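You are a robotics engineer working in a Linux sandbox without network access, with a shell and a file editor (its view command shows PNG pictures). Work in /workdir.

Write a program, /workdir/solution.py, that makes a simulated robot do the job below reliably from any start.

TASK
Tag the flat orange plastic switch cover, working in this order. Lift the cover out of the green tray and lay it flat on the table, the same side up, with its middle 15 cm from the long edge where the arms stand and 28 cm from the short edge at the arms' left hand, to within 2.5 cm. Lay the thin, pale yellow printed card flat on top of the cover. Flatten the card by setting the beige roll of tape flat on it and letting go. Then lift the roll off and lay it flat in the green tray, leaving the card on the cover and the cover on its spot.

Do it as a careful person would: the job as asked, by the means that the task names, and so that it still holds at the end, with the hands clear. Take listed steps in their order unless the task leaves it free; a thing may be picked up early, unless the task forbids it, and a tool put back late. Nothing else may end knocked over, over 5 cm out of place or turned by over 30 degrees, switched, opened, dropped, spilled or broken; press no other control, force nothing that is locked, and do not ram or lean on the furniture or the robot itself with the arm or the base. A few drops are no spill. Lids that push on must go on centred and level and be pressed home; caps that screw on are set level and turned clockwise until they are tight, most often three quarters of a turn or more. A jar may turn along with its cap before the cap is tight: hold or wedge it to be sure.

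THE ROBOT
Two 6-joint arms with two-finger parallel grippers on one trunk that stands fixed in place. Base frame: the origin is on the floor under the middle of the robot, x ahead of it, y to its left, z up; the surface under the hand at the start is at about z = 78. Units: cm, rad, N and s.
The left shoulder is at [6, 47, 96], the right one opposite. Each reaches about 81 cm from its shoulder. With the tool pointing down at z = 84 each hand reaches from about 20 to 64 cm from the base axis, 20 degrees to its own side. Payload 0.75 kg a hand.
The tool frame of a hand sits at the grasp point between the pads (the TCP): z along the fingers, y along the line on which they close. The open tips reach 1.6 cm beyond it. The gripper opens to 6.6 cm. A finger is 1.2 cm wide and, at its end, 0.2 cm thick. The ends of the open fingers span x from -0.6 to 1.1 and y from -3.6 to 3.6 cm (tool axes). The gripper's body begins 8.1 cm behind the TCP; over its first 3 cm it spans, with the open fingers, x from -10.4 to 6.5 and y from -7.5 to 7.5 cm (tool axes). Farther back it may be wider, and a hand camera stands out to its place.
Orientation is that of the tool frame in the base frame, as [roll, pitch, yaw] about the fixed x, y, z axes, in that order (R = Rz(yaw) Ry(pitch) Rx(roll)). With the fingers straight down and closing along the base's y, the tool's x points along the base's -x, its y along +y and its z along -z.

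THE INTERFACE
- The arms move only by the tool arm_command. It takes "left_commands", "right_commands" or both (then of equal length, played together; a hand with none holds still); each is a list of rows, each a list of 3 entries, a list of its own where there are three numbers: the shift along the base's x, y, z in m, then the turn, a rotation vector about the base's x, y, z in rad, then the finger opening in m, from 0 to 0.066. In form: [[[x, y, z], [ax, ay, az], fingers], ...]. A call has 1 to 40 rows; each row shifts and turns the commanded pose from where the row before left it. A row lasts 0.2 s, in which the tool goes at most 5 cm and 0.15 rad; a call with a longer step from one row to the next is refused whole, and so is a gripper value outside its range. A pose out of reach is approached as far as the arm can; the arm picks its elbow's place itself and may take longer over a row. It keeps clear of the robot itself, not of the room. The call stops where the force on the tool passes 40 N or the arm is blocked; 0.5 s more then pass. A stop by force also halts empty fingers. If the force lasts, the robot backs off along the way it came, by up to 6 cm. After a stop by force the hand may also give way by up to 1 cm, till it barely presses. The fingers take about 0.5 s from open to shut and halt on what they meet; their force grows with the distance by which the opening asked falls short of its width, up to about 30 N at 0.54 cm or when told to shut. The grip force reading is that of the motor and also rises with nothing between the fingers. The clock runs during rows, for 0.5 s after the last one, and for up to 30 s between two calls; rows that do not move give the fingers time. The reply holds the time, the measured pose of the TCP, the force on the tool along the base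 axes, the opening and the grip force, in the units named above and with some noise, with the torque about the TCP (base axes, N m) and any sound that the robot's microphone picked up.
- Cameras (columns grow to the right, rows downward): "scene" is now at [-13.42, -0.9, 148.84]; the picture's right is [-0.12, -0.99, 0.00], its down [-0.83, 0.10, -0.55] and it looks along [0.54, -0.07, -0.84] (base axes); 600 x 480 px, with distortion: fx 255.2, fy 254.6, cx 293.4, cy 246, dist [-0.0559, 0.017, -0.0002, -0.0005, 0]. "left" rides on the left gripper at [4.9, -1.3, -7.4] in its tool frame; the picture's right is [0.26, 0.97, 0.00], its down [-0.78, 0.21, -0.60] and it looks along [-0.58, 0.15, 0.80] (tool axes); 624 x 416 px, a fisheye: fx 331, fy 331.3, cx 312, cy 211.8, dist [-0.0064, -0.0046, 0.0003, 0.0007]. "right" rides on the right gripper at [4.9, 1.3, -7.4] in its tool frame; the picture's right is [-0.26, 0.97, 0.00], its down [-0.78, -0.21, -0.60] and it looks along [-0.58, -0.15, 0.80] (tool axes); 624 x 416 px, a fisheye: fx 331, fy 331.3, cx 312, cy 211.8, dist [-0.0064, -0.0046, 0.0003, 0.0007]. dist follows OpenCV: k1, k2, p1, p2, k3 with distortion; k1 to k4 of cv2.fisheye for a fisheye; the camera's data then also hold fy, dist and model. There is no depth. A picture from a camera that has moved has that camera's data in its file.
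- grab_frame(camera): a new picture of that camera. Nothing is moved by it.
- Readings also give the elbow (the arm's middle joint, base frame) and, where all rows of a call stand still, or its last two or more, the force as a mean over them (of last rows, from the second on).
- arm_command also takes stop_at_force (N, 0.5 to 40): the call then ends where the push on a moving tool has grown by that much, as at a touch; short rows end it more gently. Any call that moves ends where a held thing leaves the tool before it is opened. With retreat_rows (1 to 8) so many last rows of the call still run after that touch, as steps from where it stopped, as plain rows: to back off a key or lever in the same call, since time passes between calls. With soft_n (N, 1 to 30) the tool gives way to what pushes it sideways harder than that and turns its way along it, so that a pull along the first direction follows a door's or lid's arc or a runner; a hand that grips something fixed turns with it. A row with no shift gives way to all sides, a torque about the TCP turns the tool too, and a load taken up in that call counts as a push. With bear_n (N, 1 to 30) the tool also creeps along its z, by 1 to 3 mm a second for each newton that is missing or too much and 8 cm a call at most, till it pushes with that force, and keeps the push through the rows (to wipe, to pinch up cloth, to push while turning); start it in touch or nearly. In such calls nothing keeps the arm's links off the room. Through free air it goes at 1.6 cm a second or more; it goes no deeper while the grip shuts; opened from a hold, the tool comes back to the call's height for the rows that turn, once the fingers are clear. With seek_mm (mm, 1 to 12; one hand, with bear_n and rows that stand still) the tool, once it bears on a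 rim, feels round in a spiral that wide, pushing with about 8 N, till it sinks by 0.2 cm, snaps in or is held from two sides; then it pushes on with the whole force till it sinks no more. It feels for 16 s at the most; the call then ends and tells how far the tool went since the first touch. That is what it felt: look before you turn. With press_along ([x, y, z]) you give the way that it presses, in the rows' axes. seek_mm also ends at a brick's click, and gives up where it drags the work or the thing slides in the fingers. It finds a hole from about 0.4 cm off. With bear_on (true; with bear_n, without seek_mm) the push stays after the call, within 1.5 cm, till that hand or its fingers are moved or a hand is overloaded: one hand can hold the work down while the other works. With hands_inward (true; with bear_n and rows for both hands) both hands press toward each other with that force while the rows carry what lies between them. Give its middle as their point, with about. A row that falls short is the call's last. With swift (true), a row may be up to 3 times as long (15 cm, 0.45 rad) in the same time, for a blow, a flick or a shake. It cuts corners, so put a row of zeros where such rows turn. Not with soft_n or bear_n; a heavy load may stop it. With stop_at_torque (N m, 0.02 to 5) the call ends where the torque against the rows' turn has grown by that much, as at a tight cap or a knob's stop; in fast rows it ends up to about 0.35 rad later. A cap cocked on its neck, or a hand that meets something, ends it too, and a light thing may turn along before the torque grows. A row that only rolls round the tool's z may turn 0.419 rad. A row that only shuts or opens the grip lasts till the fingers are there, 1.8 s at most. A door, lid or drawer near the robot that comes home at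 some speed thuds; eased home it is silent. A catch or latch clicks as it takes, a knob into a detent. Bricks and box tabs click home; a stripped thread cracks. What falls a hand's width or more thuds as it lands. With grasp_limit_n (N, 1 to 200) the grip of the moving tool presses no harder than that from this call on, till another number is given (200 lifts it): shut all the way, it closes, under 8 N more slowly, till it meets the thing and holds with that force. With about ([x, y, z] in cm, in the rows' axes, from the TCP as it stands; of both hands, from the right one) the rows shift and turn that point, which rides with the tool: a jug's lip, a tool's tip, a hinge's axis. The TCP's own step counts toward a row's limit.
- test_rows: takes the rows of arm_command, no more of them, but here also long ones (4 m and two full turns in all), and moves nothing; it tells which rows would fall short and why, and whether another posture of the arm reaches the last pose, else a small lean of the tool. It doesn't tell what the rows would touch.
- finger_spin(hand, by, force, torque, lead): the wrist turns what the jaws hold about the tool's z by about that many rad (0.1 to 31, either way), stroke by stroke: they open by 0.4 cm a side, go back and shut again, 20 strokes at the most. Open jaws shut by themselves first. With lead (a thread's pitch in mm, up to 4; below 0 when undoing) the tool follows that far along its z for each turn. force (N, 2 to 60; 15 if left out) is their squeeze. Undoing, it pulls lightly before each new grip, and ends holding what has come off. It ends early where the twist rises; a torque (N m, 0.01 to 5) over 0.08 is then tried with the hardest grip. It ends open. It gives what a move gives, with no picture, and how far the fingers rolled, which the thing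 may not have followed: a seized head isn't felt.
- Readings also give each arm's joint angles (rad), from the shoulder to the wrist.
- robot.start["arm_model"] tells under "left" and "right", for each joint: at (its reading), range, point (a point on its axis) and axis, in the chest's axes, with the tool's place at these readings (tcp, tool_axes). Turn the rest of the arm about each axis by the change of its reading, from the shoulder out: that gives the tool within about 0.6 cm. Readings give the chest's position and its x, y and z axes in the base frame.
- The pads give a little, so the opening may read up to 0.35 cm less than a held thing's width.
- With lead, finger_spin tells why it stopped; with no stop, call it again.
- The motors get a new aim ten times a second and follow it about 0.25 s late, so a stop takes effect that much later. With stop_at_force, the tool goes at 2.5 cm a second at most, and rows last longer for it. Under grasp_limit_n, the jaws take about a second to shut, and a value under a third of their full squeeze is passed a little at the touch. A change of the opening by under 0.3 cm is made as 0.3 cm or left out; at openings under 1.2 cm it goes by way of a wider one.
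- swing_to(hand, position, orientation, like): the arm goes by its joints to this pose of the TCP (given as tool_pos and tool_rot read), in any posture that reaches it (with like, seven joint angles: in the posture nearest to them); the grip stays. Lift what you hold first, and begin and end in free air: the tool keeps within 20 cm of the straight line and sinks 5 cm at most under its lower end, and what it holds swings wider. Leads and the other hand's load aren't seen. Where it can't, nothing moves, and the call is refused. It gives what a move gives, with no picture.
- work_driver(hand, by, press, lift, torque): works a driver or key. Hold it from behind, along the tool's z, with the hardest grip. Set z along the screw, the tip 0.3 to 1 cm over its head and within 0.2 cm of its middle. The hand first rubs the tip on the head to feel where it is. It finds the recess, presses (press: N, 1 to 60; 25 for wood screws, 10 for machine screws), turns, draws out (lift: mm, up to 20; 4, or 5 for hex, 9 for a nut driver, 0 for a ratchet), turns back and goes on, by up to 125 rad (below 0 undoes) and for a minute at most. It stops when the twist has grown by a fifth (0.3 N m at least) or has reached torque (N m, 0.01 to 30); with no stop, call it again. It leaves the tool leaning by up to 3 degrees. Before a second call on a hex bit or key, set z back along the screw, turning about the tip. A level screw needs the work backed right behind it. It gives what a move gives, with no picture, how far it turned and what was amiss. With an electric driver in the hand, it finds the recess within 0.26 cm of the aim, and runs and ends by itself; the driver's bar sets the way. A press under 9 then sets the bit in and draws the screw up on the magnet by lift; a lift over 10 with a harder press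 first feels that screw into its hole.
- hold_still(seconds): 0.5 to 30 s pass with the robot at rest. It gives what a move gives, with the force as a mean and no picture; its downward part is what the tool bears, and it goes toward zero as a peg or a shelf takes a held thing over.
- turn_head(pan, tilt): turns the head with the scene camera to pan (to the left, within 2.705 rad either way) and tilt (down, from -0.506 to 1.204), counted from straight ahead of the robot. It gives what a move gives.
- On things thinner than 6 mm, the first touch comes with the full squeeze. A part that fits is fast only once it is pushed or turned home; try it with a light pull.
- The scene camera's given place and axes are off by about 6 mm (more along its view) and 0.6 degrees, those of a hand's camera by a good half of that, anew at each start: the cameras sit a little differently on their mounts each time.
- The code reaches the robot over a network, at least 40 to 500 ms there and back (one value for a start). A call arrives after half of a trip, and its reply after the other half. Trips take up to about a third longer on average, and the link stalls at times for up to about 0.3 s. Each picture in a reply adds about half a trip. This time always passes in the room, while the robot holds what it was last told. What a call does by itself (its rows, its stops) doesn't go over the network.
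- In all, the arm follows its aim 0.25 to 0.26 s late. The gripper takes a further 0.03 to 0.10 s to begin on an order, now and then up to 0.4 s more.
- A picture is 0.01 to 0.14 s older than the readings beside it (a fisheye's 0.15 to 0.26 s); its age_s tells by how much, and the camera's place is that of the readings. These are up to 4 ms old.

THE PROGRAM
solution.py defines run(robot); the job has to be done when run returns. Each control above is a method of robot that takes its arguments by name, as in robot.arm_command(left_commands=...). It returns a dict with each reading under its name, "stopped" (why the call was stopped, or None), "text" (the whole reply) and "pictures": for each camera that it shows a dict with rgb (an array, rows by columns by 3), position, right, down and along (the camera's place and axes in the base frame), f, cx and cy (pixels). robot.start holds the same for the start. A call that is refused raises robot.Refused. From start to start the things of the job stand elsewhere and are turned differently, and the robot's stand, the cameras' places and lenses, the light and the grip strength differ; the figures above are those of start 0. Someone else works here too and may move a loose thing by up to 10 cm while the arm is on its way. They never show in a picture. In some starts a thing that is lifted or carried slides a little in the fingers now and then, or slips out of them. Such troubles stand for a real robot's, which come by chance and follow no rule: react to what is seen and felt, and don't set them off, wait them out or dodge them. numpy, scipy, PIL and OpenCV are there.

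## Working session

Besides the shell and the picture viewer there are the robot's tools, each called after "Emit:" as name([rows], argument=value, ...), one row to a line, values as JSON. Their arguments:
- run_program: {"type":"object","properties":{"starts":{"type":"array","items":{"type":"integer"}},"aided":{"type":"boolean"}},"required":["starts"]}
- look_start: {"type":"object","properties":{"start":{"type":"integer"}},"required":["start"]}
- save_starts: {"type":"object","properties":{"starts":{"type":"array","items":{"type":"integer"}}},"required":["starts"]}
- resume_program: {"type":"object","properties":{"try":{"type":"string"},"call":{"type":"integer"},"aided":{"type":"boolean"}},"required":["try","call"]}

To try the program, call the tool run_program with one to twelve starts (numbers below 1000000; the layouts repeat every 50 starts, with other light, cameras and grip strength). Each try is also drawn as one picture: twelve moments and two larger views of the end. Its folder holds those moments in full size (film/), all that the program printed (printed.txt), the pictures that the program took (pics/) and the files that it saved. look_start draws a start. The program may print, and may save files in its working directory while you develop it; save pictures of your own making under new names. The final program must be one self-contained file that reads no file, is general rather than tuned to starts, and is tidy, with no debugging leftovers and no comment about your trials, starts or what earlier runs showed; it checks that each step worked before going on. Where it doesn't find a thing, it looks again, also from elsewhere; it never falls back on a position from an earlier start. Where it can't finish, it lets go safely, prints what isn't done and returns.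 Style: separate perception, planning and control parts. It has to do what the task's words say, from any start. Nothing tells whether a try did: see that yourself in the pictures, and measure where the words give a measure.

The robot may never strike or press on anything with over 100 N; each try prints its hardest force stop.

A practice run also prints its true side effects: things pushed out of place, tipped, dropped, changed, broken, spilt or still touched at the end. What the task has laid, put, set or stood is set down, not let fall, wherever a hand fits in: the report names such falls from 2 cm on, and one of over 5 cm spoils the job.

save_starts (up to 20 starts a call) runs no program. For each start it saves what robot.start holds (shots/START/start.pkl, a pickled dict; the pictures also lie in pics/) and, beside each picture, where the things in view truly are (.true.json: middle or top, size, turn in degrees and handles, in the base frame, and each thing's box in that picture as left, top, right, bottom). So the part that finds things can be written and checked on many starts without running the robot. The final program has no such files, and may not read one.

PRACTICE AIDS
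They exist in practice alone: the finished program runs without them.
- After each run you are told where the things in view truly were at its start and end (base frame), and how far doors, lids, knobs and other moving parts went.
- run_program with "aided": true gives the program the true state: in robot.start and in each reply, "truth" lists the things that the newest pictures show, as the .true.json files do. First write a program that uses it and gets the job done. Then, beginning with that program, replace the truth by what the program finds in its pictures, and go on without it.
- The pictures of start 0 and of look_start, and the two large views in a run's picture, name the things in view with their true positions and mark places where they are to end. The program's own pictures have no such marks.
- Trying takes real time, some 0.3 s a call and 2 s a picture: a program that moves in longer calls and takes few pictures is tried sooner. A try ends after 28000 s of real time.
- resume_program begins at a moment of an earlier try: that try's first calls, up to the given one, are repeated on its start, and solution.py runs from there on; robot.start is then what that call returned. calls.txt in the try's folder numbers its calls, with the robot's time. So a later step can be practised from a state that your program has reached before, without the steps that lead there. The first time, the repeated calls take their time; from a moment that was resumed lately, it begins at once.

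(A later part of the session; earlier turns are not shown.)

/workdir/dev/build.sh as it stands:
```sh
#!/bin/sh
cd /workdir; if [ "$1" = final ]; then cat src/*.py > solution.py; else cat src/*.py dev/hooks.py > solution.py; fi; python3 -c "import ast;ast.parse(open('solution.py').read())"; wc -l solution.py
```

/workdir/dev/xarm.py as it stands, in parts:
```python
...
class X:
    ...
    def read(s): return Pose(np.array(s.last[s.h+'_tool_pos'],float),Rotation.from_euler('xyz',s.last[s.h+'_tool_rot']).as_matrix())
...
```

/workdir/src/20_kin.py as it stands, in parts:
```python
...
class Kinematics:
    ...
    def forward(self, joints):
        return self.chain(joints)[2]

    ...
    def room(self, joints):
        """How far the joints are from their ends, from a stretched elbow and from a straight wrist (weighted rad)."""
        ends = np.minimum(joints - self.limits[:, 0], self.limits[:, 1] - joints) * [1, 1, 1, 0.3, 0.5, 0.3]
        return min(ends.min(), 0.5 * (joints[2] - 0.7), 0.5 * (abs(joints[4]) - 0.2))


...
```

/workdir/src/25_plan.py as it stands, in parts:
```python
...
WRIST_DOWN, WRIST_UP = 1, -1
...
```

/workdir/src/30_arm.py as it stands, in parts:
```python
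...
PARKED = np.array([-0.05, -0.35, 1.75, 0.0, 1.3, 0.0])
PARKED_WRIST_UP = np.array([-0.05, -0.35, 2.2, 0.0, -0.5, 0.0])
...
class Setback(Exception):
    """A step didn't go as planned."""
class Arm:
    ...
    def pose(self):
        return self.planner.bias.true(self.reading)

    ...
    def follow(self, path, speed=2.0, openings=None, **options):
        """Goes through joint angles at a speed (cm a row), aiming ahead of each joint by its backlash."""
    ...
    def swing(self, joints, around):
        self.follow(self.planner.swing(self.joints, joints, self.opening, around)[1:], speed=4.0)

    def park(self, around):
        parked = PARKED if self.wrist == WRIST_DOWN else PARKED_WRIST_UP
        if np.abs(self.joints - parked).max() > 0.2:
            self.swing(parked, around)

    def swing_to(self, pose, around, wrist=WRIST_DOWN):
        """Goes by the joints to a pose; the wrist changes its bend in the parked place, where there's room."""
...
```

```bash
cd /workdir; cat src/20_kin.py src/25_plan.py src/27_card.py
```

```text
# ======================================================================================================
# Planning
# ======================================================================================================

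class Kinematics:
    """An arm with a base turn, shoulder, elbow and a three-joint wrist, built from the robot's own model."""

    def __init__(self, start, side):
        model = start["arm_model"][side]
        points = np.array(model["point"], float)
        self.shoulder = points[1] + start["chest position"]
        self.signs = np.array([1.0, 0, 0, 1, 0, 1]) * (np.sign(model["axis"][0][2]) - 1) + 1
        self.upper = np.linalg.norm(points[3] - points[1])
        self.fore = np.linalg.norm(points[5] - points[3])
        self.hand = np.linalg.norm(model["tcp"] - points[5])
        self.crank = np.arccos((points[3] - points[1])[2] / self.upper) - model["at"][1]
        self.limits = np.delete(np.array(model["range"], float), 2, axis=0)

    def chain(self, joints):
        """Elbow, wrist and tool pose."""
        q = joints * self.signs
        elbow = self.shoulder + self.upper * (about_z(q[0]) @ about_y(q[1] + self.crank))[:, 2]
        forearm = about_z(q[0]) @ about_y(q[1] + q[2])
        wrist = elbow + self.fore * forearm[:, 2]
        axes = forearm @ about_z(q[3]) @ about_y(q[4]) @ about_z(q[5])
        return elbow, wrist, Pose(wrist + self.hand * axes[:, 2], axes)

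    def forward(self, joints):
        return self.chain(joints)[2]

    def posture(self, pose, wrist):
        """The joint angles that give a tool pose with the elbow up and the wrist bent down (+1) or up (-1); or None."""
        reach = pose.position - self.hand * pose.axes[:, 2] - self.shoulder
        distance = np.linalg.norm(reach)
        cosine = (distance ** 2 - self.upper ** 2 - self.fore ** 2) / (2 * self.upper * self.fore)
        if abs(cosine) > 1.0:
            return None
        bend, base = np.arccos(cosine), np.arctan2(reach[1], reach[0])
        lean = np.arccos(reach[2] / distance) - np.arctan2(self.fore * np.sin(bend), self.upper + self.fore * cosine)
        m = wrist * (about_z(base) @ about_y(lean + bend)).T @ pose.axes
        joints = self.signs * [base, lean - self.crank, bend + self.crank, np.arctan2(m[1, 2], m[0, 2]),
                               wrist * np.arccos(np.clip(wrist * m[2, 2], -1, 1)), np.arctan2(m[2, 1], -m[2, 0])]
        return joints if np.all((joints > self.limits[:, 0]) & (joints < self.limits[:, 1])) else None

    def room(self, joints):
        """How far the joints are from their ends, from a stretched elbow and from a straight wrist (weighted rad)."""
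        ends = np.minimum(joints - self.limits[:, 0], self.limits[:, 1] - joints) * [1, 1, 1, 0.3, 0.5, 0.3]
        return min(ends.min(), 0.5 * (joints[2] - 0.7), 0.5 * (abs(joints[4]) - 0.2))


def tool_axes(azimuth, tilt, roll=0.0):
    """A tool that points down, leans by tilt with its tips toward azimuth, and is rolled about its own axis.

    With no roll the fingers close level and the hand's camera is on the lower side.
    """
    return about_z(azimuth) @ about_y(np.pi - tilt) @ about_z(roll)


def at_finger(point, axes, back=0.0):
    """The tool pose that puts the spot between the fingers, so far back from their tips, at a point."""
    return Pose(np.asarray(point, float) - axes @ [np.mean(FINGER_X), 0.0, TIP - back], axes)


def viewpoint(axes, point, distance=10.0):
    """The tool pose from which the hand's camera has a good view of a point."""
    return Pose(point - axes @ [-2.5, 0.0, distance], axes)


HAND_BODY = np.vstack([box_points((-2.5, 2.5), (-7.5, 7.5), (-9.5, -7.5)),        # the fingers' rail
                       box_points((-10.8, -6.0), (-2.3, 2.3), (-13.5, -9.8)),     # the bracket
                       box_points((3.5, 6.5), (-2.6, 2.6), (-9.5, -7.0)),         # the camera
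                       box_points((-2.6, 2.6), (-2.6, 2.6), (-22.0, -11.0))])     # the motor and the wrist
WRIST_DOWN, WRIST_UP = 1, -1
CARD_OVERLAP = 1.7              # how far the fingers reach onto the card
CARD_INSIDE = 1.3               # how far the card's middle stays inside the table's edge, at the least
CARD_OVERHANG = 3.4             # how far the card should stand out over that edge


def hand_points(opening):
    """Points on the hand (tool frame), and the gap that each needs, which grows away from the fingertips."""
    fingers = [finger_corners(opening, side, back)[2:] for side in (-1, 1) for back in (0.4, -0.8, -2.0, -4.0)]
    tips = [finger_corners(opening, side)[:2] for side in (-1, 1)]
    points = np.vstack(tips + fingers + [HAND_BODY])
    return points, 0.1 + 0.08 * np.minimum(np.hypot(points[:, 0], points[:, 2] - TIP), 15.0)


class Surroundings:
    """What a hand and its load have to keep clear of. Things that aren't being worked on get a wider berth."""

    def __init__(self, scene, without=(), close=()):
        self.things = [(shape, pose, 0.0 if shape in close or shape is TRAY else 0.7)
                       for shape, pose in scene.poses.items() if shape not in without]
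        self.table = scene.table

    def from_things(self, points):
        gaps = [shape.distance(pose.local(points)) - berth for shape, pose, berth in self.things]
        return np.min(gaps + [np.full(len(points), 99.0)], axis=0)

    def from_all(self, points):
        return np.minimum(self.from_things(points), TABLE.distance(self.table.local(points)))


@dataclass
class Choice:
    """One way to do something, with its cost."""
    cost: float
    pose: Pose = None
    then: object = None


def cheapest(choices):
    return min(choices, key=lambda choice: choice.cost, default=Choice(np.inf))


class ArmPlanner:
    """Judges tool poses and finds paths for one arm. All poses are true ones; the bias turns them into readings."""

    def __init__(self, start, side):
        self.side = side
        self.model = Kinematics(start, side)
        self.bias = Bias(np.eye(3), 0.0)
        self.hands = {}

    def posture(self, pose, wrist=WRIST_DOWN):
        return self.model.posture(self.bias.reading(pose), wrist)

    def gaps(self, pose, opening, around):
        if opening not in self.hands:
            self.hands[opening] = hand_points(opening)
        points, needed = self.hands[opening]
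        return around.from_all(pose.place(points)) - needed

    def cost(self, pose, opening, around, wrist=WRIST_DOWN):
        """How awkward a tool pose is; infinite where it's out of reach or the hand would touch something."""
        joints = self.posture(pose, wrist)
        if joints is None or self.model.room(joints) < 0.0:
            return np.inf
        gaps = self.gaps(pose, opening, around)
        if gaps.min() < 0.0:
            return np.inf
        return (5.0 * np.exp(-self.model.room(joints) / 0.06) + 3.0 * np.exp(-gaps[12:].min() / 0.6)
                + 2.0 * np.exp(-gaps[-len(HAND_BODY):].min() / 1.2) + 0.1 * abs(joints[5]) + 0.1 * abs(joints[3]))

    def swing(self, start, goal, opening, around):
        """A path of joint angles between two postures, arched as far as needed to keep the hand clear."""
        shares = np.linspace(0.0, 1.0, 21)[:, None]
        best, best_gap = None, -np.inf
        for arch in (0.0, 0.08, 0.16, 0.25, 0.35, 0.5):
            path = start + shares * (goal - start)
            path[:, 1] -= arch * np.minimum(1.0, 5.0 * np.minimum(shares, 1.0 - shares))[:, 0]
            gaps = [self.gaps(self.bias.true(self.model.forward(joints)), opening, around).min() for joints in path]
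            gap = min(gaps[1:-1]) - min(gaps[0] - 0.3, gaps[-1] - 0.3, 3.0)
            if gap > best_gap:
                best, best_gap = path, gap
            if gap >= 0.0:
                break
        return best

    def carry(self, start, goal, load, around, wrist=WRIST_DOWN):
        """Tool poses from above start to above goal that keep the hand and its load (points) low but clear; or None."""
        count = 2 + int(max(flat_distance(start.position, goal.position) / 2.0,
                            np.linalg.norm(turn_vector(goal.axes @ start.axes.T)) / 0.1))
        poses = [start.toward(goal, share) for share in np.linspace(0.0, 1.0, count)]

        def clear(pose):
            return around.from_all(pose.place(load)).min() > 1.8 and self.gaps(pose, 3.0, around).min() > 1.2

        lifts = [next((lift for lift in np.arange(0.0, 18.0) if clear(pose.raised(lift))), 18.0) for pose in poses]
        path = [pose.raised(lift) for pose, lift in zip(poses, maximum_filter1d(lifts, 3))]
        postures = [self.posture(pose, wrist) for pose in path]
        if any(joints is None for joints in postures) or np.abs(np.diff(postures, axis=0)).max() > 0.7:
            return None
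        return path


def grips(shape):
    """Ways to hold the cover (across its width) or the roll (by its wall): cost and tool pose in the thing's frame."""
    for tilt, roll in product(np.radians([0, 10, 20, 28, 35, 42]), (0.0, np.pi)):
        axes, cost = tool_axes(0.0, tilt, roll), 6.0 * tilt ** 3
        if shape is COVER:
            yield Choice(cost, at_finger([0.0, 0.0, 1.15], axes, back=0.7))
        else:
            for side in (-1, 1):
                wall = side * (ROLL.width + ROLL.hollow.width) / 4
                yield Choice(cost, at_finger([0.0, wall, ROLL.height - 1.2], axes, back=1.3))


def grip_opening(shape):
    return FULL_OPENING if shape is COVER else 4.4


def same_poses(shape, pose):
    """The poses in which a thing looks as it does in the given one."""
    return [pose @ Pose.flat(0, 0, 0, yaw) for yaw in np.arange(0.0, 2 * np.pi, np.pi / (12 if shape.round else 1))]


def pick_choices(planner, scene, shape, grip):
    around = Surroundings(scene, without=[COVER] if shape is COVER else [CARD], close=[shape, COVER])
    opening = grip_opening(shape)
    for pose in same_poses(shape, scene.poses[shape]):
        tool = pose @ grip
        if planner.posture(tool.raised(8.0)) is not None:
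            yield Choice(planner.cost(tool, opening, around), pose)


def place_choices(planner, scene, shape, grip, position, yaw=None):
    """The poses in which a thing held by a grip can be set down at a position; a given yaw is preferred."""
    support = scene.support(shape, position)[0]
    around = Surroundings(scene, without=[shape, CARD] if support is COVER else [shape], close=[support])
    for turned in np.arange(0.0, 2 * np.pi, np.pi / 12):
        pose = Pose.flat(*position, turned)
        gap = around.from_things(pose.place(shape.skeleton) + 0.3 * UP).min() if support is TABLE else 9.0
        if gap > 0.3:
            yield Choice(planner.cost(pose @ grip, grip_opening(shape), around) + 3.0 * np.exp(-gap)
                         + (0.0 if yaw is None else 1.5 * np.sin(turned - yaw) ** 2), pose)


@dataclass
class Leg:
    """One arm takes a thing by a grip and sets it down at a position."""
    side: str
    grip: Pose
    pick: Pose
    place: Pose


def plan_leg(planner, scene, shape, position, yaw=None):
    """The cheapest way for one arm to bring a thing to a position."""
    best = Choice(np.inf)
    for grip in sorted(grips(shape), key=lambda choice: choice.cost):
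        if grip.cost >= best.cost:
            break
        picks = [c for c in pick_choices(planner, scene, shape, grip.pose) if c.cost < np.inf]
        places = picks and [c for c in place_choices(planner, scene, shape, grip.pose, position, yaw) if c.cost < np.inf]
        for pick, place in product(picks, places):
            turned = wrap(place.pose.yaw - pick.pose.yaw)
            cost = grip.cost + pick.cost + place.cost + 0.3 * abs(turned)
            if cost < best.cost and abs(turned) < 2.0:
                wrists = [planner.posture(choice.pose @ grip.pose)[3:] for choice in (pick, place)]
                if np.abs(wrists[1] - wrists[0]).max() < 2.8:
                    best = Choice(cost, then=Leg(planner.side, grip.pose, pick.pose, place.pose))
    return best


def plan_transfer(planners, scene, shape, position, yaw=None):
    """The first leg of the cheapest way to bring a thing to a position, if need be by way of the other arm."""
    best = cheapest(plan_leg(planner, scene, shape, position, yaw) for planner in planners)
    relay_cost = 5.0
    giver, taker = sorted(planners, key=lambda p: flat_distance(p.model.shoulder, scene.poses[shape].position))
    for inward, y in product((8.0, 15.0), (0.0, -5.0, 5.0, -10.0, 10.0)):
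        relay = np.array([scene.corner.position[0] + inward, y, TABLE_Z])
        if best.cost < relay_cost + 2.0 or scene.support(shape, relay)[0] is not TABLE:
            continue
        first = plan_leg(giver, scene, shape, relay)
        if first.cost + relay_cost < best.cost:
            later = Scene(scene.corner, {**scene.poses, shape: first.then.place})
            cost = first.cost + relay_cost + plan_leg(taker, later, shape, position, yaw).cost
            best = min(best, Choice(cost, then=first.then), key=lambda choice: choice.cost)
    return best.then


def tipped(pose, pivot, azimuth, angle):
    """A pose turned about a level axis through a pivot, so that what pointed toward azimuth dips by an angle."""
    swing = turn(angle * heading(azimuth + np.pi / 2))
    return Pose(pivot + swing @ (pose.position - pivot), swing @ pose.axes)


def azimuth_of(tool):
    return float(np.arctan2(tool.axes[1, 2], tool.axes[0, 2]))


def card_grips(card, azimuth):
    """Tool poses (in the card's frame) that hold the card by its faces with a level hand pointing toward azimuth."""
    forward = heading(azimuth - card.yaw)
    axes = tool_axes(azimuth - card.yaw, np.pi / 2, -np.pi / 2)
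    for aside in np.arange(-5.0, 5.1, 1.0):
        line = aside * axes[:, 0] + np.arange(-8.0, 0.0, 0.05)[:, None] * forward
        on_card = line[CARD.side_distance(line) < 0.0]
        if len(on_card):
            depth = -CARD.side_distance(on_card[0] + CARD_OVERLAP * forward)
            if depth > 0.9:
                yield Choice(0.05 * aside ** 2 + 1.5 * (CARD_OVERLAP - depth), at_finger(on_card[0], axes, CARD_OVERLAP))


def under_card(held, opening):
    """The pose of a hand that has opened this wide with its lower finger where it was in the held pose."""
    return held.shifted(-held.axes[:, 1] * opening / 2)


def near_edge(tool):
    """Where the edge of a held card crosses the fingers."""
    return tool.place([np.mean(FINGER_X), 0.0, TIP - CARD_OVERLAP])


@dataclass
class Pinch:
    """The open hand around the card's overhang, the shut hand with the card's far end on the table, and the grip."""
    opened: Pose
    shut: Pose
    grip: Pose
    dip: float


def pinch_choices(planner, scene, azimuths, dips=np.radians([8, 14, 20])):
    """For each azimuth, the cheapest way to take the overhanging card by its faces."""
    card = scene.poses[CARD]
    around = Surroundings(scene, without=[CARD])
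    for azimuth in azimuths:
        choices = []
        for grip in card_grips(card, azimuth):
            level = card @ grip.pose
            room = scene.corner.local(level.place([[x, 0.0, TIP] for x in FINGER_X]))[:, 1].min()
            length = np.max((card.place(CARD.corners) - near_edge(level)) @ heading(azimuth))
            for dip in dips if room > 0.4 else ():
                dipped = tipped(level, near_edge(level), azimuth, dip)
                opened = under_card(dipped, FULL_OPENING).raised(-1.2)
                shut = opened.raised(max(0.0, length * np.sin(dip) - 2.2))
                cost = (grip.cost + 8.0 * dip ** 2 + 0.1 * length + 2.0 * np.exp(-room / 0.5)
                        + planner.cost(opened, FULL_OPENING, around, WRIST_UP))
                if cost < np.inf:
                    choices.append(Choice(cost, then=Pinch(opened, shut, grip.pose, dip)))
        if choices:
            yield cheapest(choices)


@dataclass
class Laying:
    """The card's final pose, and how the hand tips it: about which point, toward which azimuth and by how much."""
    card: Pose
    grip: Pose
    pivot: np.ndarray
    azimuth: float
    dip: float

    def tool(self, share):
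        """The tool pose when this share of the fingers' opening and of the card's lowering is done."""
        level = self.card @ self.grip
        edge = near_edge(tipped(level, self.pivot, self.azimuth, self.dip * (1.0 - share)))
        dipped = tipped(level, near_edge(level), self.azimuth, self.dip)
        return under_card(dipped.shifted(edge - near_edge(level)), share * FULL_OPENING)


def plan_laying(planner, scene, grip, azimuths=np.radians(np.arange(-150, 61, 7.5))):
    """The cheapest way to lay the held card on the cover: far end first, with the lower finger ending beside it."""
    cover = scene.poses[COVER]
    top = cover.place(COVER.rim(COVER.height))
    around = Surroundings(scene, without=[CARD], close=[COVER])
    others = Surroundings(scene, without=[CARD, COVER])
    choices = []
    for azimuth in azimuths:
        centred = Pose.flat(*top.mean(axis=0), azimuth - azimuth_of(grip))
        for offset in np.arange(0.0, 2.1, 0.25):
            card = centred.shifted(-offset * heading(azimuth))
            if COVER.side_distance(cover.local((card @ grip).place([[x, 0.0, TIP] for x in FINGER_X]))).min() > 0.2:
                break
        corners = card.place(CARD.corners)
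        shared = cv2.intersectConvexConvex(*(c[:, :2].astype(np.float32) for c in (corners, top)))[1][:, 0]
        pivot = np.r_[shared[np.argmax(shared @ heading(azimuth)[:2])], top[0, 2]]
        beyond = np.max((corners - pivot) @ heading(azimuth))
        for dip in np.radians([27, 32, 38]):
            if beyond * np.sin(dip) > COVER.height - 0.2 or others.from_things(card.place(CARD.skeleton)).min() < -0.3:
                continue
            laying = Laying(card, grip, pivot, azimuth, dip)
            lowered = laying.tool(1.0)
            poses = ((laying.tool(0.0), 0.0), (lowered, FULL_OPENING), (lowered.shifted(-2 * heading(azimuth)), FULL_OPENING))
            cost = max(planner.cost(pose, opening, around, WRIST_UP) for pose, opening in poses)
            choices.append(Choice(cost + 5.0 * dip ** 2 + 0.7 * offset + 0.5 * beyond
                                  + 3.0 * np.sin(card.yaw - cover.yaw) ** 2, then=laying))
    return cheapest(choices)


def plan_pinch(planner, scene, azimuths=np.radians(np.arange(-110, -19, 7.5))):
    """The cheapest way to take the overhanging card, counting what laying it down will then cost."""
    best = Choice(np.inf)
    for pinch in sorted(pinch_choices(planner, scene, azimuths), key=lambda choice: choice.cost):
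        cost = pinch.cost + plan_laying(planner, scene, pinch.then.grip).cost
        best = min(best, Choice(cost, then=pinch.then), key=lambda choice: choice.cost)
    return best


def overhang_goal(scene):
    """The y (in the corner's frame) at which the card's middle should lie to be taken."""
    card = scene.corner.inverse() @ scene.poses[CARD]
    reach = card.place(CARD.corners)[:, 1].max() - card.position[1]
    return min(-CARD_INSIDE, CARD_OVERHANG - reach)


def finger_axes(planner, around, point, shift):
    """The cheapest tool axes with which the shut fingertips can go from a point by a level shift."""
    toward = point + shift / 2 - planner.model.shoulder
    choices = []
    for aside, tilt, roll in product((0.0, -0.5, 0.5), np.radians([10, 22, 34, 46]), np.radians([0, -45, -90, 45, 90])):
        tool = at_finger(point, tool_axes(np.arctan2(toward[1], toward[0]) + aside, tilt, roll))
        cost = max(planner.cost(tool.shifted(share * shift).raised(0.8), 0.0, around) for share in (0.0, 0.5, 1.0))
        if planner.posture(viewpoint(tool.axes, point)) is not None:
            choices.append(Choice(cost + 4.0 * tilt ** 3 + 0.5 * abs(aside), then=tool.axes))
    return cheapest(choices)


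def pressing_point(scene):
    """Where to press on the card: a little inward of its middle, so that the fingers stay over the table."""
    return scene.poses[CARD].position + scene.corner.axes @ [-1.0, -1.5, 0.0]


@dataclass
class Drag:
    """The hand's axes, where the card's middle is to go (corner's frame), and whether it can be taken there."""
    axes: np.ndarray
    end: np.ndarray
    last: bool


def plan_drag(planner, scene):
    """The next straight stroke that slides the card toward a place at the left edge where it can be taken."""
    card = scene.poses[CARD]
    start = scene.corner.local(card.position)
    around = Surroundings(scene, without=[CARD])
    present_gap = around.from_things(card.place(CARD.skeleton)).min()

    def passable(a, b):
        shifts = (np.linspace(a, b, 12) - start) @ scene.corner.axes.T
        points = (card.place(CARD.skeleton) + shifts[:, None]).reshape(-1, 3)
        return around.from_things(points).min() > min(0.5, present_gap - 0.1)

    best = Choice(np.inf)
    for x in sorted({start[0], *np.arange(10.0, 40.0, 4.0)}, key=lambda x: abs(x - start[0])):
        goal = np.array([x, overhang_goal(scene), start[2]])
        detours = [np.array([far, start[1], start[2]]) for far in (x, x + 6.0, x - 6.0)]
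        via = next((v for v in [goal] + detours if passable(start, v) and passable(v, goal)), None)
        if via is None:
            continue
        cost = 0.15 * (flat_distance(start, via) + flat_distance(via, goal)) + (0.0 if via is goal else 3.0)
        if cost + 7.0 > best.cost:
            continue
        later = Scene(scene.corner, {**scene.poses, CARD: card.shifted(scene.corner.axes @ (goal - start))})
        cost += plan_pinch(planner, later, np.radians([-90, -75, -60, -45, -30])).cost
        if cost < best.cost:
            hand = finger_axes(planner, around, pressing_point(scene), scene.corner.axes @ (via - start))
            best = min(best, Choice(cost + 0.5 * hand.cost, then=Drag(hand.then, via, via is goal)),
                       key=lambda choice: choice.cost)
    return best.then
```

```bash
cd /workdir; cat src/30_arm.py src/40_job.py; cat dev/hooks.py
```

```text
# ======================================================================================================
# Control
# ======================================================================================================

BACKLASH = np.array([0.001, 0.019, 0.007, 0.002, 0.004, 0.002])     # by how much each joint trails its command
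PARKED = np.array([-0.05, -0.35, 1.75, 0.0, 1.3, 0.0])
PARKED_WRIST_UP = np.array([-0.05, -0.35, 2.2, 0.0, -0.5, 0.0])
PRESS = {"bear_n": 2.0, "press_along": [0.0, 0.0, -1.0]}


class Setback(Exception):
    """A step didn't go as planned."""


class Arm:
    """Moves one arm in closed loop and takes pictures with its camera."""

    def __init__(self, robot, side):
        self.robot, self.side = robot, side
        self.planner = ArmPlanner(robot.start, side)
        self.model = self.planner.model
        self.reply = robot.start
        self.opening = FULL_OPENING
        self.slack = np.zeros(6)        # on which side of its play each joint rests, from -1 to 1
        self.mount = camera_offset(View(robot.start["pictures"][side]), self.reading, self.width)

    @property
    def reading(self):
        return Pose(np.array(self.reply[f"{self.side}_tool_pos"], float),
                    Rotation.from_euler("xyz", self.reply[f"{self.side}_tool_rot"]).as_matrix())

    @property
    def pose(self):
        return self.planner.bias.true(self.reading)

    @property
    def joints(self):
        return np.delete(np.array(self.reply[f"{self.side}_joint angles"], float), 2)

    @property
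    def wrist(self):
        return WRIST_DOWN if self.joints[4] > 0 else WRIST_UP

    @property
    def width(self):
        return float(self.reply[f"{self.side}_gripper_width"])

    def view(self):
        picture = self.robot.grab_frame(camera=self.side)["pictures"][self.side]
        if self.mount is None and self.width > FULL_OPENING - 0.2:
            self.mount = camera_offset(View(picture), self.reading, self.width)
        view = View(picture, 0.0 if self.mount is None else self.reading.axes @ self.mount)
        hide_fingers(view, self.reading, self.width)
        return view

    def send(self, rows, **options):
        """Plays rows of shift (cm), turn and opening (cm). Tells whether they ran to their end."""
        rows = [[(np.asarray(shift, float) / 100).tolist(), np.asarray(swing, float).tolist(),
                 float(np.clip(opening / 100, 0.0, 0.066))] for shift, swing, opening in rows]
        for first in range(0, len(rows), 40):
            self.reply = self.robot.arm_command(**{f"{self.side}_commands": rows[first:first + 40]}, **options)
            if self.reply["stopped"]:
                return False
        return True

    def rest(self, rows=1):
        return [(np.zeros(3), np.zeros(3), self.opening)] * rows

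    def grip(self, opening):
        self.opening = opening
        self.send(self.rest(3))

    def follow(self, path, speed=2.0, openings=None, **options):
        """Goes through joint angles at a speed (cm a row), aiming ahead of each joint by its backlash."""
        path = np.vstack([self.joints, path])
        openings = np.full(len(path), self.opening) if openings is None else np.r_[openings[0], openings]
        slacks = [self.slack]
        for step in np.diff(path, axis=0):
            slacks.append(np.clip(slacks[-1] + step / 0.004, -1.0, 1.0))
        aims = path + BACKLASH * slacks
        poses = [self.model.forward(aim) for aim in aims]
        efforts = [max(np.linalg.norm(b.position - a.position) / speed,
                       np.linalg.norm(turn_vector(b.axes @ a.axes.T)) / 0.12, abs(change) / 0.8, 1e-6)
                   for a, b, change in zip(poses, poses[1:], np.diff(openings))]
        run = np.r_[0.0, np.cumsum(efforts)]
        stations = np.linspace(0.0, run[-1], 1 + int(np.ceil(run[-1])))
        table = np.column_stack([np.interp(stations, run, column) for column in np.c_[aims, openings].T])
        poses = [self.model.forward(row[:6]) for row in table]
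        self.opening = float(openings[-1])
        finished = self.send([(b.position - a.position, turn_vector(b.axes @ a.axes.T), opening)
                              for a, b, opening in zip(poses, poses[1:], table[1:, 6])] + self.rest(), **options)
        measured = np.clip((aims[-1] - self.joints) / BACKLASH, -1.0, 1.0)
        self.slack = np.where(np.abs(self.joints - path[0]) > 0.05, slacks[-1], measured)
        if not finished:
            raise Setback(f"the {self.side} arm was stopped: {self.reply['stopped']}")

    def glide(self, *poses, speed=2.0, openings=None):
        """Goes in straight lines through tool poses, with the given opening reached at each."""
        openings = [self.opening] * len(poses) if openings is None else openings
        path, widths = [], []
        for a, b, before, after in zip((self.pose, *poses), poses, (self.opening, *openings), openings):
            length = max(np.linalg.norm(b.position - a.position), 15.0 * np.linalg.norm(turn_vector(b.axes @ a.axes.T)))
            for share in np.linspace(0.0, 1.0, 2 + int(length / 0.4))[1:]:
                path.append(self.planner.posture(a.toward(b, share), self.wrist))
                widths.append(before + share * (after - before))
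        if any(joints is None for joints in path):
            raise Setback(f"a place is out of the {self.side} arm's reach")
        self.follow(path, speed, widths)

    def settle(self, goal, tolerance=0.3, across=0.3, speed=2.0):
        """Goes to a pose and corrects until it's within a tolerance, and within another along the closing line."""
        for _ in range(6):
            self.glide(goal, speed=speed)
            error = goal.local(self.pose.position)
            if np.linalg.norm(error) < tolerance and abs(error[1]) < across:
                break

    def rise(self, height):
        """Goes up, drawing the hand in toward the shoulder where the arm would otherwise be too short."""
        inward = unit((self.model.shoulder - self.pose.position) * [1.0, 1.0, 0.0])
        goals = [self.pose.raised(height).shifted(share * height * inward) for share in (0.0, 0.2, 0.5, 1.0)]
        self.glide(next((goal for goal in goals if self.planner.posture(goal, self.wrist) is not None), goals[0]))

    def swing(self, joints, around):
        self.follow(self.planner.swing(self.joints, joints, self.opening, around)[1:], speed=4.0)

    def park(self, around):
        parked = PARKED if self.wrist == WRIST_DOWN else PARKED_WRIST_UP
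        if np.abs(self.joints - parked).max() > 0.2:
            self.swing(parked, around)

    def swing_to(self, pose, around, wrist=WRIST_DOWN):
        """Goes by the joints to a pose; the wrist changes its bend in the parked place, where there's room."""
        if np.linalg.norm(turn_vector(pose.axes @ self.pose.axes.T)) > 0.5:
            self.planner.bias = Bias(np.eye(3), 0.0)
        joints = self.planner.posture(pose, wrist)
        if joints is None:
            raise Setback(f"a place is out of the {self.side} arm's reach")
        if wrist != self.wrist:
            self.park(around)
            parked = PARKED if wrist == WRIST_DOWN else PARKED_WRIST_UP
            goal = self.model.forward(parked)
            self.reply = self.robot.swing_to(hand=self.side, position=goal.position.tolist(),
                                             orientation=Rotation.from_matrix(goal.axes).as_euler("xyz").tolist(),
                                             like=np.insert(parked, 2, 0.0).tolist())
        self.swing(joints, around)

    def touch_down(self, lowest):
        """Sinks until the hand bears lightly on something, but not much below a height. Tells whether it does."""
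        for _ in range(5):
            before = self.pose.position[2]
            self.send(self.rest(2), **PRESS)
            self.slack[1] = 1.0
            if before - self.pose.position[2] < 0.15:
                return True
            if self.pose.position[2] < lowest:
                return False
        return False

    def rub(self, shift):
        """Moves the fingertips by a level shift while they bear on what's under them, and ends without side strain."""
        start, asked = self.pose.position, np.zeros(3)
        for share in (0.9, 0.8, 0.8, 0.8, 0.8):
            missing = (start + shift - self.pose.position) * [1.0, 1.0, 0.0]
            if np.linalg.norm(missing) < 0.25:
                break
            count = 1 + int(np.linalg.norm(missing) / 0.5)
            self.send([(share * missing / count, np.zeros(3), self.opening)] * count + self.rest(), **PRESS)
            asked += share * missing
        strain = (start + asked - self.pose.position) * [1.0, 1.0, 0.0]
        count = 1 + int(np.linalg.norm(strain))
        self.send([(-strain / count, np.zeros(3), self.opening)] * count)


HEAD_POSES = ((0.05, 0.95), (0.3, 0.85), (-0.3, 1.0))


class Job:
    """The steps of the job. Each begins from a fresh survey, and is judged by the next one."""

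    def __init__(self, robot):
        self.robot = robot
        self.arms = {side: Arm(robot, side) for side in ("left", "right")}
        self.scene = Scene(Pose.flat(30.0, 40.0, TABLE_Z), {})

    def around(self, **choice):
        return Surroundings(self.scene, **choice)

    # Looking

    def survey(self):
        for arm in self.arms.values():
            arm.park(self.around())
        self.robot.turn_head(pan=HEAD_POSES[0][0], tilt=HEAD_POSES[0][1])
        corner, view = table_view(self.robot.grab_frame(camera="scene")["pictures"]["scene"])
        before = self.scene
        self.scene = Scene(corner, {})
        for shape in (TRAY, COVER, CARD, ROLL):
            pose = find_lying(view, shape, self.scene)
            if pose is None and shape in before.poses:
                pose = corner @ before.corner.inverse() @ before.poses[shape]
            self.scene.poses[shape] = pose

    def look(self, arm, shape, doubt, anchored=True):
        """Sees a thing from a hand. A small shift is the cameras' disagreement and moves the whole scene with it.

        Tells whether the thing lay where it was expected.
        """
        self.view = arm.view()
        found = locate(self.view, arm.reading, arm.planner.bias, shape, self.scene.poses[shape], doubt)
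        if found is None:
            raise Setback(f"the {arm.side} hand doesn't see the {shape.name}")
        pose, arm.planner.bias = found
        shift = pose.position - self.scene.poses[shape].position
        stayed = np.linalg.norm(shift) < (3.0 if doubt is FIRST_LOOK else 1.5)
        if anchored and stayed:
            self.scene = self.scene.shifted(shift)
        self.scene.poses[shape] = pose
        return stayed

    def look_at_edge(self, arm):
        """Corrects the table's left edge by the picture in which the card was just seen."""
        to_picture = arm.reading @ arm.pose.inverse()
        card, corner = self.scene.poses[CARD], self.scene.corner
        self.view.hidden |= silhouette(self.view, (to_picture @ card).place(CARD.corners))
        beside = corner @ Pose.flat(corner.local(card.position)[0], 0.0, 0.0)
        edge = find_edge(self.view, to_picture @ beside, 14.0, 3.5)
        if edge is None:
            raise Setback("the left hand doesn't see the table's edge")
        outward_by = beside.local((to_picture.inverse() @ edge).position)[1] + EDGE_ROUNDING
        self.scene.corner = corner @ Pose.flat(0.0, outward_by, 0.0)

    # The cover and the roll

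    def pick(self, arm, shape, leg):
        """Takes a thing as planned, and gives its pose in the tool frame."""
        self.scene.poses[shape] = leg.pick
        opening = grip_opening(shape)

        def grasp(back=0.0):
            tool = self.scene.poses[shape] @ leg.grip
            return tool.shifted(-back * tool.axes[:, 2])

        def middle():
            return self.scene.poses[shape].place([0.0, 0.0, shape.height])

        arm.grip(FULL_OPENING)
        arm.swing_to(viewpoint(grasp().axes, middle()), self.around())
        if not self.look(arm, shape, FIRST_LOOK):
            raise Setback(f"the {shape.name} has been moved")
        above = (shape.height - leg.grip.place([0.0, 0.0, TIP])[2] + 1.0) / -grasp().axes[2, 2]
        arm.glide(grasp(above + 3.0), openings=[opening])
        for _ in range(4):
            arm.settle(grasp(above), across=0.1)
            if not self.look(arm, shape, LATER_LOOK):
                raise Setback(f"the {shape.name} has been moved")
            if abs(grasp().local(arm.pose.position)[1]) < (0.13 if shape is COVER else 0.4):
                break
        arm.glide(grasp(), speed=1.0)
        if np.linalg.norm(arm.pose.position - grasp().position) > 0.35:
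            arm.glide(grasp(), speed=1.0)
        if arm.pose.position[2] - grasp().position[2] > 0.7:
            raise Setback(f"the fingers didn't get down around the {shape.name}")
        arm.grip(0.0)
        self.check_hold(arm, shape)
        held = arm.pose.inverse() @ self.scene.poses[shape]
        return held.shifted([0.0, (leg.grip.inverse().position - held.position)[1], 0.0])

    @staticmethod
    def check_hold(arm, shape):
        thickness = COVER.width if shape is COVER else (ROLL.width - ROLL.hollow.width) / 2
        if not thickness - 0.7 < arm.width < thickness + 0.9:
            raise Setback(f"the {shape.name} isn't in the {arm.side} hand")

    def look_in_hand(self, arm, shape, held):
        self.check_hold(arm, shape)
        seen = inspect(arm.view(), shape, arm.reading @ held, Doubt(3.0, 0.5, 0.08))
        return held if seen is None else arm.reading.inverse() @ seen

    def put(self, arm, shape, held, place):
        """Carries a held thing low over the table and sets it down."""
        around = self.around(without=[shape])
        path = arm.planner.carry(arm.pose, place @ held.inverse(), held.place(shape.skeleton), around)
        if path is None:
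            raise Setback(f"no way was found to carry the {shape.name}")
        arm.glide(*path)
        held = self.look_in_hand(arm, shape, held)
        goal = place @ held.inverse()
        arm.settle(goal.raised(1.5), tolerance=0.5, across=0.5)
        arm.touch_down(goal.position[2] - 1.5)
        self.check_hold(arm, shape)
        self.scene.poses[shape] = place
        arm.grip(grip_opening(shape))
        arm.glide(arm.pose.shifted(-7.0 * arm.pose.axes[:, 2]), speed=1.2)

    def bring(self, shape, position, yaw=None):
        """Brings a thing to a position, or to where the other arm can take it on."""
        leg = plan_transfer([arm.planner for arm in self.arms.values()], self.scene, shape, position, yaw)
        if leg is None:
            raise Setback(f"no way was found to move the {shape.name}")
        arm = self.arms[leg.side]
        place = self.scene.corner.inverse() @ leg.place
        held = self.pick(arm, shape, leg)
        self.put(arm, shape, held, self.scene.corner @ place)

    # The card

    def drag_card(self, arm):
        """Slides the card by one stroke toward the left edge. Tells whether it can now be taken."""
        drag = plan_drag(arm.planner, self.scene)
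        if drag is None:
            raise Setback("no way was found to slide the card")
        arm.grip(FULL_OPENING)
        arm.swing_to(viewpoint(drag.axes, self.scene.poses[CARD].position), self.around())
        if not self.look(arm, CARD, FIRST_LOOK):
            return False
        for _ in range(5):
            if drag.last and self.scene.corner.local(self.scene.poses[CARD].position)[1] > -12.0:
                self.look_at_edge(arm)
                drag.end[1] = overhang_goal(self.scene)
            middle = self.scene.corner.local(self.scene.poses[CARD].position)
            missing = drag.end - middle
            if abs(missing[0]) < 1.5 and missing[1] < 0.4 and middle[1] < -0.7:
                return drag.last
            missing[1] -= 0.1 * max(0.0, missing[1] - 3.0)
            tool = at_finger(pressing_point(self.scene), drag.axes)
            arm.glide(tool.raised(3.5), openings=[0.0])
            arm.settle(tool.raised(1.3), tolerance=0.5, across=0.5)
            if not arm.touch_down(tool.position[2] - 1.2):
                raise Setback("the fingers didn't meet the card")
            before = arm.pose.position
            arm.rub(self.scene.corner.axes @ missing)
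            self.scene.poses[CARD] = self.scene.poses[CARD].shifted((arm.pose.position - before) * [1.0, 1.0, 0.0])
            arm.rise(4.0)
            arm.glide(viewpoint(drag.axes, self.scene.poses[CARD].position), openings=[FULL_OPENING])
            self.look(arm, CARD, LATER_LOOK, anchored=False)
        return False

    def take_card(self, arm):
        """Takes the overhanging card by its faces, and gives the grip."""
        pinch = plan_pinch(arm.planner, self.scene).then
        if pinch is None:
            raise Setback("no way was found to take the card")
        azimuth = azimuth_of(pinch.opened)
        forward = heading(azimuth)

        def look(doubt):
            if not self.look(arm, CARD, doubt):
                raise Setback("the card has been moved")
            choice = cheapest(pinch_choices(arm.planner, self.scene, [azimuth], [pinch.dip]))
            if choice.then is None:
                raise Setback("no way was found to take the card")
            return choice.then

        arm.swing_to(pinch.opened.shifted(-5.0 * forward).raised(5.0), self.around(), WRIST_UP)
        pinch = look(FIRST_LOOK)
        arm.settle(pinch.opened.shifted(-3.0 * forward), tolerance=0.4, across=0.4)
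        pinch = look(LATER_LOOK)
        arm.settle(pinch.opened, tolerance=0.3, speed=1.0)
        arm.view()
        held = pinch.grip.inverse().shifted((arm.pose.local(pinch.opened.position)) * [1.0, 0.0, 1.0])
        arm.glide(arm.pose.shifted(pinch.shut.position - pinch.opened.position), openings=[1.4])
        arm.grip(0.0)
        arm.view()
        return held.inverse()

    def lay_card(self, arm, grip):
        laying = plan_laying(arm.planner, self.scene, grip).then
        if laying is None:
            raise Setback("no way was found to lay the card")
        before = laying.tool(0.0).shifted(-7.0 * heading(laying.azimuth) + 1.0 * UP)
        path = arm.planner.carry(arm.pose, before, grip.inverse().place(CARD.skeleton), self.around(without=[CARD]), WRIST_UP)
        if path is None:
            raise Setback("no way was found to carry the card")
        arm.glide(*path)
        self.look(arm, COVER, FIRST_LOOK)
        laying = plan_laying(arm.planner, self.scene, grip, [laying.azimuth]).then
        arm.glide(laying.tool(0.0).raised(2.5))
        arm.view()
        arm.settle(laying.tool(0.0).raised(0.3), speed=1.0)
        arm.view()
        shares = np.linspace(0.2, 1.0, 5)
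        for share in shares:
            arm.glide(laying.tool(share), openings=[share * FULL_OPENING], speed=0.8)
            arm.view()
        arm.glide(arm.pose.shifted(-3.0 * heading(laying.azimuth)), speed=0.8)
        arm.view()
        self.scene.poses[CARD] = laying.card
        arm.glide(arm.pose.shifted(-2.0 * heading(laying.azimuth)).raised(6.0))
        return inspect(arm.view(), CARD, arm.reading @ arm.pose.inverse() @ laying.card, Doubt(10.0, 1.0, 0.2))


def run(robot):
    job = Job(robot)
    job.survey()
    job.bring(COVER, job.scene.spot, job.scene.poses[CARD].yaw + 0.8)
    job.survey()
    arm = job.arms["left"]
    job.drag_card(arm)
    job.lay_card(arm, job.take_card(arm))
    job.survey()
    job.bring(ROLL, job.scene.poses[COVER].place([0.0, 0.0, COVER.height]))
    job.survey()
    job.bring(ROLL, job.scene.poses[TRAY].place([0.0, 0.0, TRAY.floor]))
    job.survey()

# ---- development hooks ----
import pickle, traceback, sys
np.set_printoptions(precision=2,suppress=True,linewidth=220)
_NAMES={'blank switch cover':COVER,'head route card':CARD,'tape roll':ROLL,'moulder good tray':TRAY}
_LOG=[]; _T={}; _N=[0]; _LAST={}
def _p(p): return 'None' if p is None else f"{p.position}y{np.degrees(p.yaw):.0f}"+(f"t{np.degrees(p.tilt):.1f}" if p.tilt>1e-3 else '')
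def _t(shape): 
    t=_T.get(shape)
    return '' if t is None else f"T{t['centre']}y{t['yaw']:.0f}t{t['tilt']}z{t['foot_top_z']}"+('' if t['n']==_N[0] else '(old)')
class _Robot:
    def __init__(s,r): s._r=r; s.start=r.start; s.Refused=r.Refused
    def __getattr__(s,n):
        f=getattr(s._r,n)
        def g(**kw):
            _N[0]+=1; r=f(**kw)
            for t in r.get('truth',[]) or []:
                if t['name'] in _NAMES and 'centre' in t: _T[_NAMES[t['name']]]={**t,'n':_N[0]}
            if 'left_tool_pos' in r: _LAST.update(r)
            if n=='grab_frame': print(f"   pic {_N[0]} {kw['camera']}",*[sh.name+_t(sh) for sh in (COVER,CARD,ROLL) if sh in _T and _T[sh]['n']==_N[0]])
            extra=[k for k in r if k not in s.start and k not in ('truth','taken','stopped','text','pictures') and 'mean' not in k and 'allow' not in k]
            if r.get('stopped') or extra: print(f"   !! {_N[0]} {n} stopped={r.get('stopped')}",[(k,str(r[k])[:150]) for k in extra])
            _LOG.append((_N[0],n,kw,{k:v for k,v in r.items() if k not in ('pictures','text')},{k:{a:b for a,b in v.items() if a!='rgb'} for k,v in (r.get('pictures') or {}).items()}))
            return r
        return g
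def _wrap(cls,name,after):
    f=getattr(cls,name) if cls else globals()[name]
    def g(*a,**k):
        r=f(*a,**k); after(r,*a,**k); return r
    if cls: setattr(cls,name,g)
    else: globals()[name]=g
def _st(a): return f"[{_N[0]} t{a.reply['time']:.0f}] {a.side[0]} at{a.pose.position} w{a.width:.2f}"
def _err(a,g): return f"err{a.pose.position-g.position}{np.degrees(turn_vector(a.pose.axes@g.axes.T)).round(1)}"
_wrap(Arm,'glide',lambda r,a,*p,**k: print(' ',_st(a),sys._getframe(2).f_code.co_name,_err(a,p[-1])))
_wrap(Arm,'swing_to',lambda r,a,p,*x,**k: print(' ',_st(a),'swing_to',_err(a,p),'q',a.joints))
_wrap(Arm,'touch_down',lambda r,a,low: print(' ',_st(a),'touch_down',r,'lowest',round(low,2),'F',a.reply.get(a.side+'_mean force')))
_wrap(Arm,'rub',lambda r,a,s: print(' ',_st(a),'rub',s))
_wrap(Arm,'grip',lambda r,a,w: print(' ',_st(a),'grip',w,a.reply[a.side+'_finger_force']))
_F=[None]
_wrap(None,'find',lambda r,*a: _F.__setitem__(0,r))
def _f(): return 'nofit' if _F[0] is None else f"vis{_F[0].visible:.2f} m{_F[0].matched:.2f} odd{_F[0].oddness:.1f}"
_wrap(None,'locate',lambda r,v,rd,b,sh,p,d: print('  locate',sh.name,'exp',_p(p),'->',r and (_p(r[0])+f" lean{np.degrees(turn_vector(r[1].lean)).round(1)} rise{r[1].rise:.2f}"),_f()))
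_wrap(None,'inspect',lambda r,v,sh,p,d: print('  inspect',sh.name,'rel',r and (str((p.inverse()@r).position)+str(np.degrees(turn_vector((p.inverse()@r).axes)).round(1))),_f()))
_wrap(Job,'survey',lambda r,j,*a,**k: print('SURVEY corner',_p(j.scene.corner),*[f"{s.name}{_p(p and j.scene.corner.inverse()@p)}" for s,p in j.scene.poses.items()]))
_wrap(Job,'look_at_edge',lambda r,j,*a: print('  edge',_p(j.scene.corner),'card rel',j.scene.corner.local(j.scene.poses[CARD].position)))
_wrap(None,'plan_transfer',lambda r,P,sc,sh,*a: print('LEG',sh.name,r and f"{r.side} tilt{np.degrees(np.arccos(-r.grip.axes[2,2])):.0f}{'lo' if r.grip.axes[0,0]<0 else 'hi'} {_p(r.pick)} -> {_p(r.place)}"))
_wrap(None,'plan_drag',lambda r,*a: print('DRAG',r and (r.end,r.last,np.degrees(np.arccos(-r.axes[2,2])).round())))
def _lay(r,pl,sc,g,*a):
    if sys._getframe(2).f_code.co_name!='plan_pinch': l=r.then; print('LAY',l and f"az{np.degrees(l.azimuth):.0f} dip{np.degrees(l.dip):.0f} card{_p(l.card)} cover{_p(sc.poses[COVER])} cost{r.cost:.1f}")
_wrap(None,'plan_laying',_lay)
def _pin(r,pl,sc,*a):
    if sys._getframe(2).f_code.co_name!='plan_drag': p=r.then; print('PINCH',p and f"az{np.degrees(azimuth_of(p.opened)):.0f} dip{np.degrees(p.dip):.0f} grip{p.grip.position} cost{r.cost:.1f}")
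_wrap(None,'plan_pinch',_pin)
_run=run
def run(robot):
    try: _run(_Robot(robot))
    except Exception: print(traceback.format_exc()[-1500:])
    pickle.dump(_LOG,open('log.pkl','wb'))
```

```bash
cd /workdir; python3 - <<'E'
import re
p='src/30_arm.py'; s=open(p).read()
s=s.replace('''PARKED_WRIST_UP = np.array([-0.05, -0.35, 2.2, 0.0, -0.5, 0.0])
''','''STRETCHED = {wrist: np.array([-0.05, -0.15, 1.75, 0.0, 0.4 * wrist, 0.0]) for wrist in (WRIST_DOWN, WRIST_UP)}
''')
s=s.replace('''        parked = PARKED if self.wrist == WRIST_DOWN else PARKED_WRIST_UP
        if np.abs(self.joints - parked).max() > 0.2:
            self.swing(parked, around)

''','''        parked = PARKED if self.wrist == WRIST_DOWN else STRETCHED[WRIST_UP]
        if np.abs(self.joints - parked).max() > 0.2:
            self.swing(parked, around)

    def bend_wrist(self, wrist, around):
        """Takes the wrist through its straight posture, high up where there's room."""
        for _ in range(3):
            if wrist == self.wrist:
                return
            self.swing(STRETCHED[-wrist], around)
            goal = self.model.forward(STRETCHED[wrist])
            try:
                self.reply = self.robot.swing_to(hand=self.side, position=goal.position.tolist(),
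                                                 orientation=Rotation.from_matrix(goal.axes).as_euler("xyz").tolist(),
                                                 like=np.insert(STRETCHED[wrist], 2, 0.0).tolist())
            except self.robot.Refused:
                self.follow([STRETCHED[wrist]])
        if wrist != self.wrist:
            raise Setback(f"the {self.side} wrist can't be bent the other way")

''')
a=s.index("        if wrist != self.wrist:\n            self.park(around)")
b=s.index("        self.swing(joints, around)\n\n    def touch_down")
s=s[:a]+"        self.bend_wrist(wrist, around)\n"+s[b:]
s=s.replace('"""Goes by the joints to a pose; the wrist changes its bend in the parked place, where there\'s room."""','"""Goes by the joints to a pose."""')
open(p,'w').write(s)
E
dev/build.sh
```

```text
1486 solution.py
```

Emit:
run_program(starts=[0], aided=true)

```text
start 0: the program ran to its end; ended at 201 s after 120 calls; force stops 0; side effects: none; picture: runs/009_start0/film.png
truly, at the start (base frame, cm): blank switch cover middle [52.9, -35.0, 79.7], turned 0.0 degrees; moulder table top [55.0, -30.0, 78.0], turned 0.0 degrees; head route card middle [63.1, 14.9, 78.0], turned 21.0 degrees; tape roll middle [45.8, 12.5, 80.4], turned 174.0 degrees; moulder good tray top [52.9, -35.0, 78.8], turned 0.0 degrees; moulder good tray middle [52.9, -35.0, 81.0], turned 0.0 degrees; measuring jug middle [55.9, -60.0, 85.2], turned 90.0 degrees
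truly, at the end (base frame, cm): blank switch cover middle [50.5, -8.1, 78.9], turned 49.0 degrees; moulder table top [55.0, -30.0, 78.0], turned 0.0 degrees; head route card middle [51.0, -9.3, 79.8], turned 63.0 degrees; tape roll middle [52.5, -34.3, 81.2], turned -147.0 degrees; moulder good tray top [52.9, -35.0, 78.8], turned 0.0 degrees; measuring jug middle [55.9, -60.0, 85.2], turned 90.0 degrees; moulder good tray middle [52.9, -35.0, 81.0], turned 0.0 degrees
.71] w4.40 put err[ 0.22 -0.22 -0.72][-0.1 -0.   0.3]
   pic 102 scene coverT[50.5, -8.1, 78.9]y49t0z[78.0, 79.8] cardT[51.0, -9.3, 79.8]y63t0z[79.8, 79.8] rollT[50.1, -9.4, 82.2]y-156t0z[79.8, 84.6]
SURVEY corner [35.22 21.3  78.  ]y-1 tray[ 18.24 -54.84  -0.  ]y0 cover[ 15.47 -28.74  -0.  ]y50 card[ 16.21 -29.21   1.8 ]y65 roll[ 15.22 -29.39   1.8 ]y14
LEG roll right tilt10lo [49.99 -8.32 79.8 ]y58 -> [ 52.62 -33.81  78.8 ]y60
  [103 t170] r at[ 39.4  -48.   115.51] w6.59 grip 6.6 0.1
  [104 t174] r at[ 47.91 -11.77  92.58] w6.59 swing_to err[ 0.17  0.1  -1.43][-0.4  1.3 -0.3] q [ 0.68  0.62  1.11  0.07  1.27 -0.34]
   pic 105 right coverT[50.5, -8.1, 78.9]y49t0z[78.0, 79.8] cardT[51.0, -9.3, 79.8]y63t0z[79.8, 79.8] rollT[50.1, -9.4, 82.2]y-156t0z[79.8, 84.6]
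  locate roll exp [49.99 -8.32 79.8 ]y58 -> [50.01 -8.7  79.8 ]y58 lean[2.1 4.5 0. ] rise0.20 vis0.95 m0.78 odd1.2
  [106 t176] r at[45.66 -7.12 90.08] w4.43 pick err[-0.03 -0.28 -0.05][-0.1 -0.2  0.6]
  [107 t178] r at[45.94 -6.39 87.13] w4.43 settle err[-0.03  0.01 -0.05][-0.1 -0.4  0. ]
   pic 108 right coverT[50.5, -8.1, 78.9]y49t0z[78.0, 79.8] cardT[51.0, -9.3, 79.8]y63t0z[79.8, 79.8] rollT[50.1, -9.4, 82.2]y-156t0z[79.8, 84.6]
  locate roll exp [50.01 -8.7  79.8 ]y58 -> [49.92 -8.45 79.8 ]y58 lean[ 0.9  5.  -0.1] rise0.17 vis0.84 m0.79 odd1.1
  [109 t180] r at[45.84 -6.03 83.45] w4.43 pick err[-0.35 -0.39 -0.33][-0.8  1.  -0.2]
  [110 t182] r at[46.21 -5.73 83.51] w4.43 pick err[ 0.02 -0.09 -0.27][ 0.  -0.1  0.2]
  [111 t183] r at[46.2  -5.7  83.49] w1.65 grip 0.0 30.1
  [112 t188] r at[ 48.94 -30.73  89.78] w1.65 put err[0.24 0.6  0.29][ 0.8  0.4 -0.2]
   pic 113 right coverT[50.5, -8.1, 78.9]y49t0z[78.0, 79.8] cardT[51.0, -9.3, 79.8]y63t0z[79.8, 79.9] rollT[52.7, -33.3, 88.3]y-150t3z[85.6, 91.1]
  inspect roll rel [0.26 0.3  0.04][-0.2 -0.2  0. ] vis0.66 m1.00 odd0.1
  [114 t190] r at[ 48.59 -31.89  83.98] w1.65 settle err[-0.25 -0.19  0.02][ 0.3  0.2 -0. ]
  [115 t191] r at[ 48.57 -31.96  83.85] w1.65 touch_down True lowest 80.96 F [3.5, 1.11, 4.14]
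  [116 t193] r at[ 48.54 -32.    83.74] w4.43 grip 4.4 0.0
  [117 t196] r at[ 48.42 -32.82  90.98] w4.43 put err[0.44 0.26 0.35][ 0.3 -0.6  0.3]
   pic 120 scene coverT[50.5, -8.1, 78.9]y49t0z[78.0, 79.8] cardT[51.0, -9.3, 79.8]y63t0z[79.8, 79.9] rollT[52.5, -34.3, 81.2]y-147t0z[78.8, 83.6]
SURVEY corner [35.17 21.4  78.  ]y-1 tray[ 18.17 -54.97  -0.  ]y0 cover[ 15.47 -28.74  -0.  ]y50 card[ 16.18 -29.41   1.8 ]y65 roll[ 17.82 -54.47   0.8 ]y-9
```

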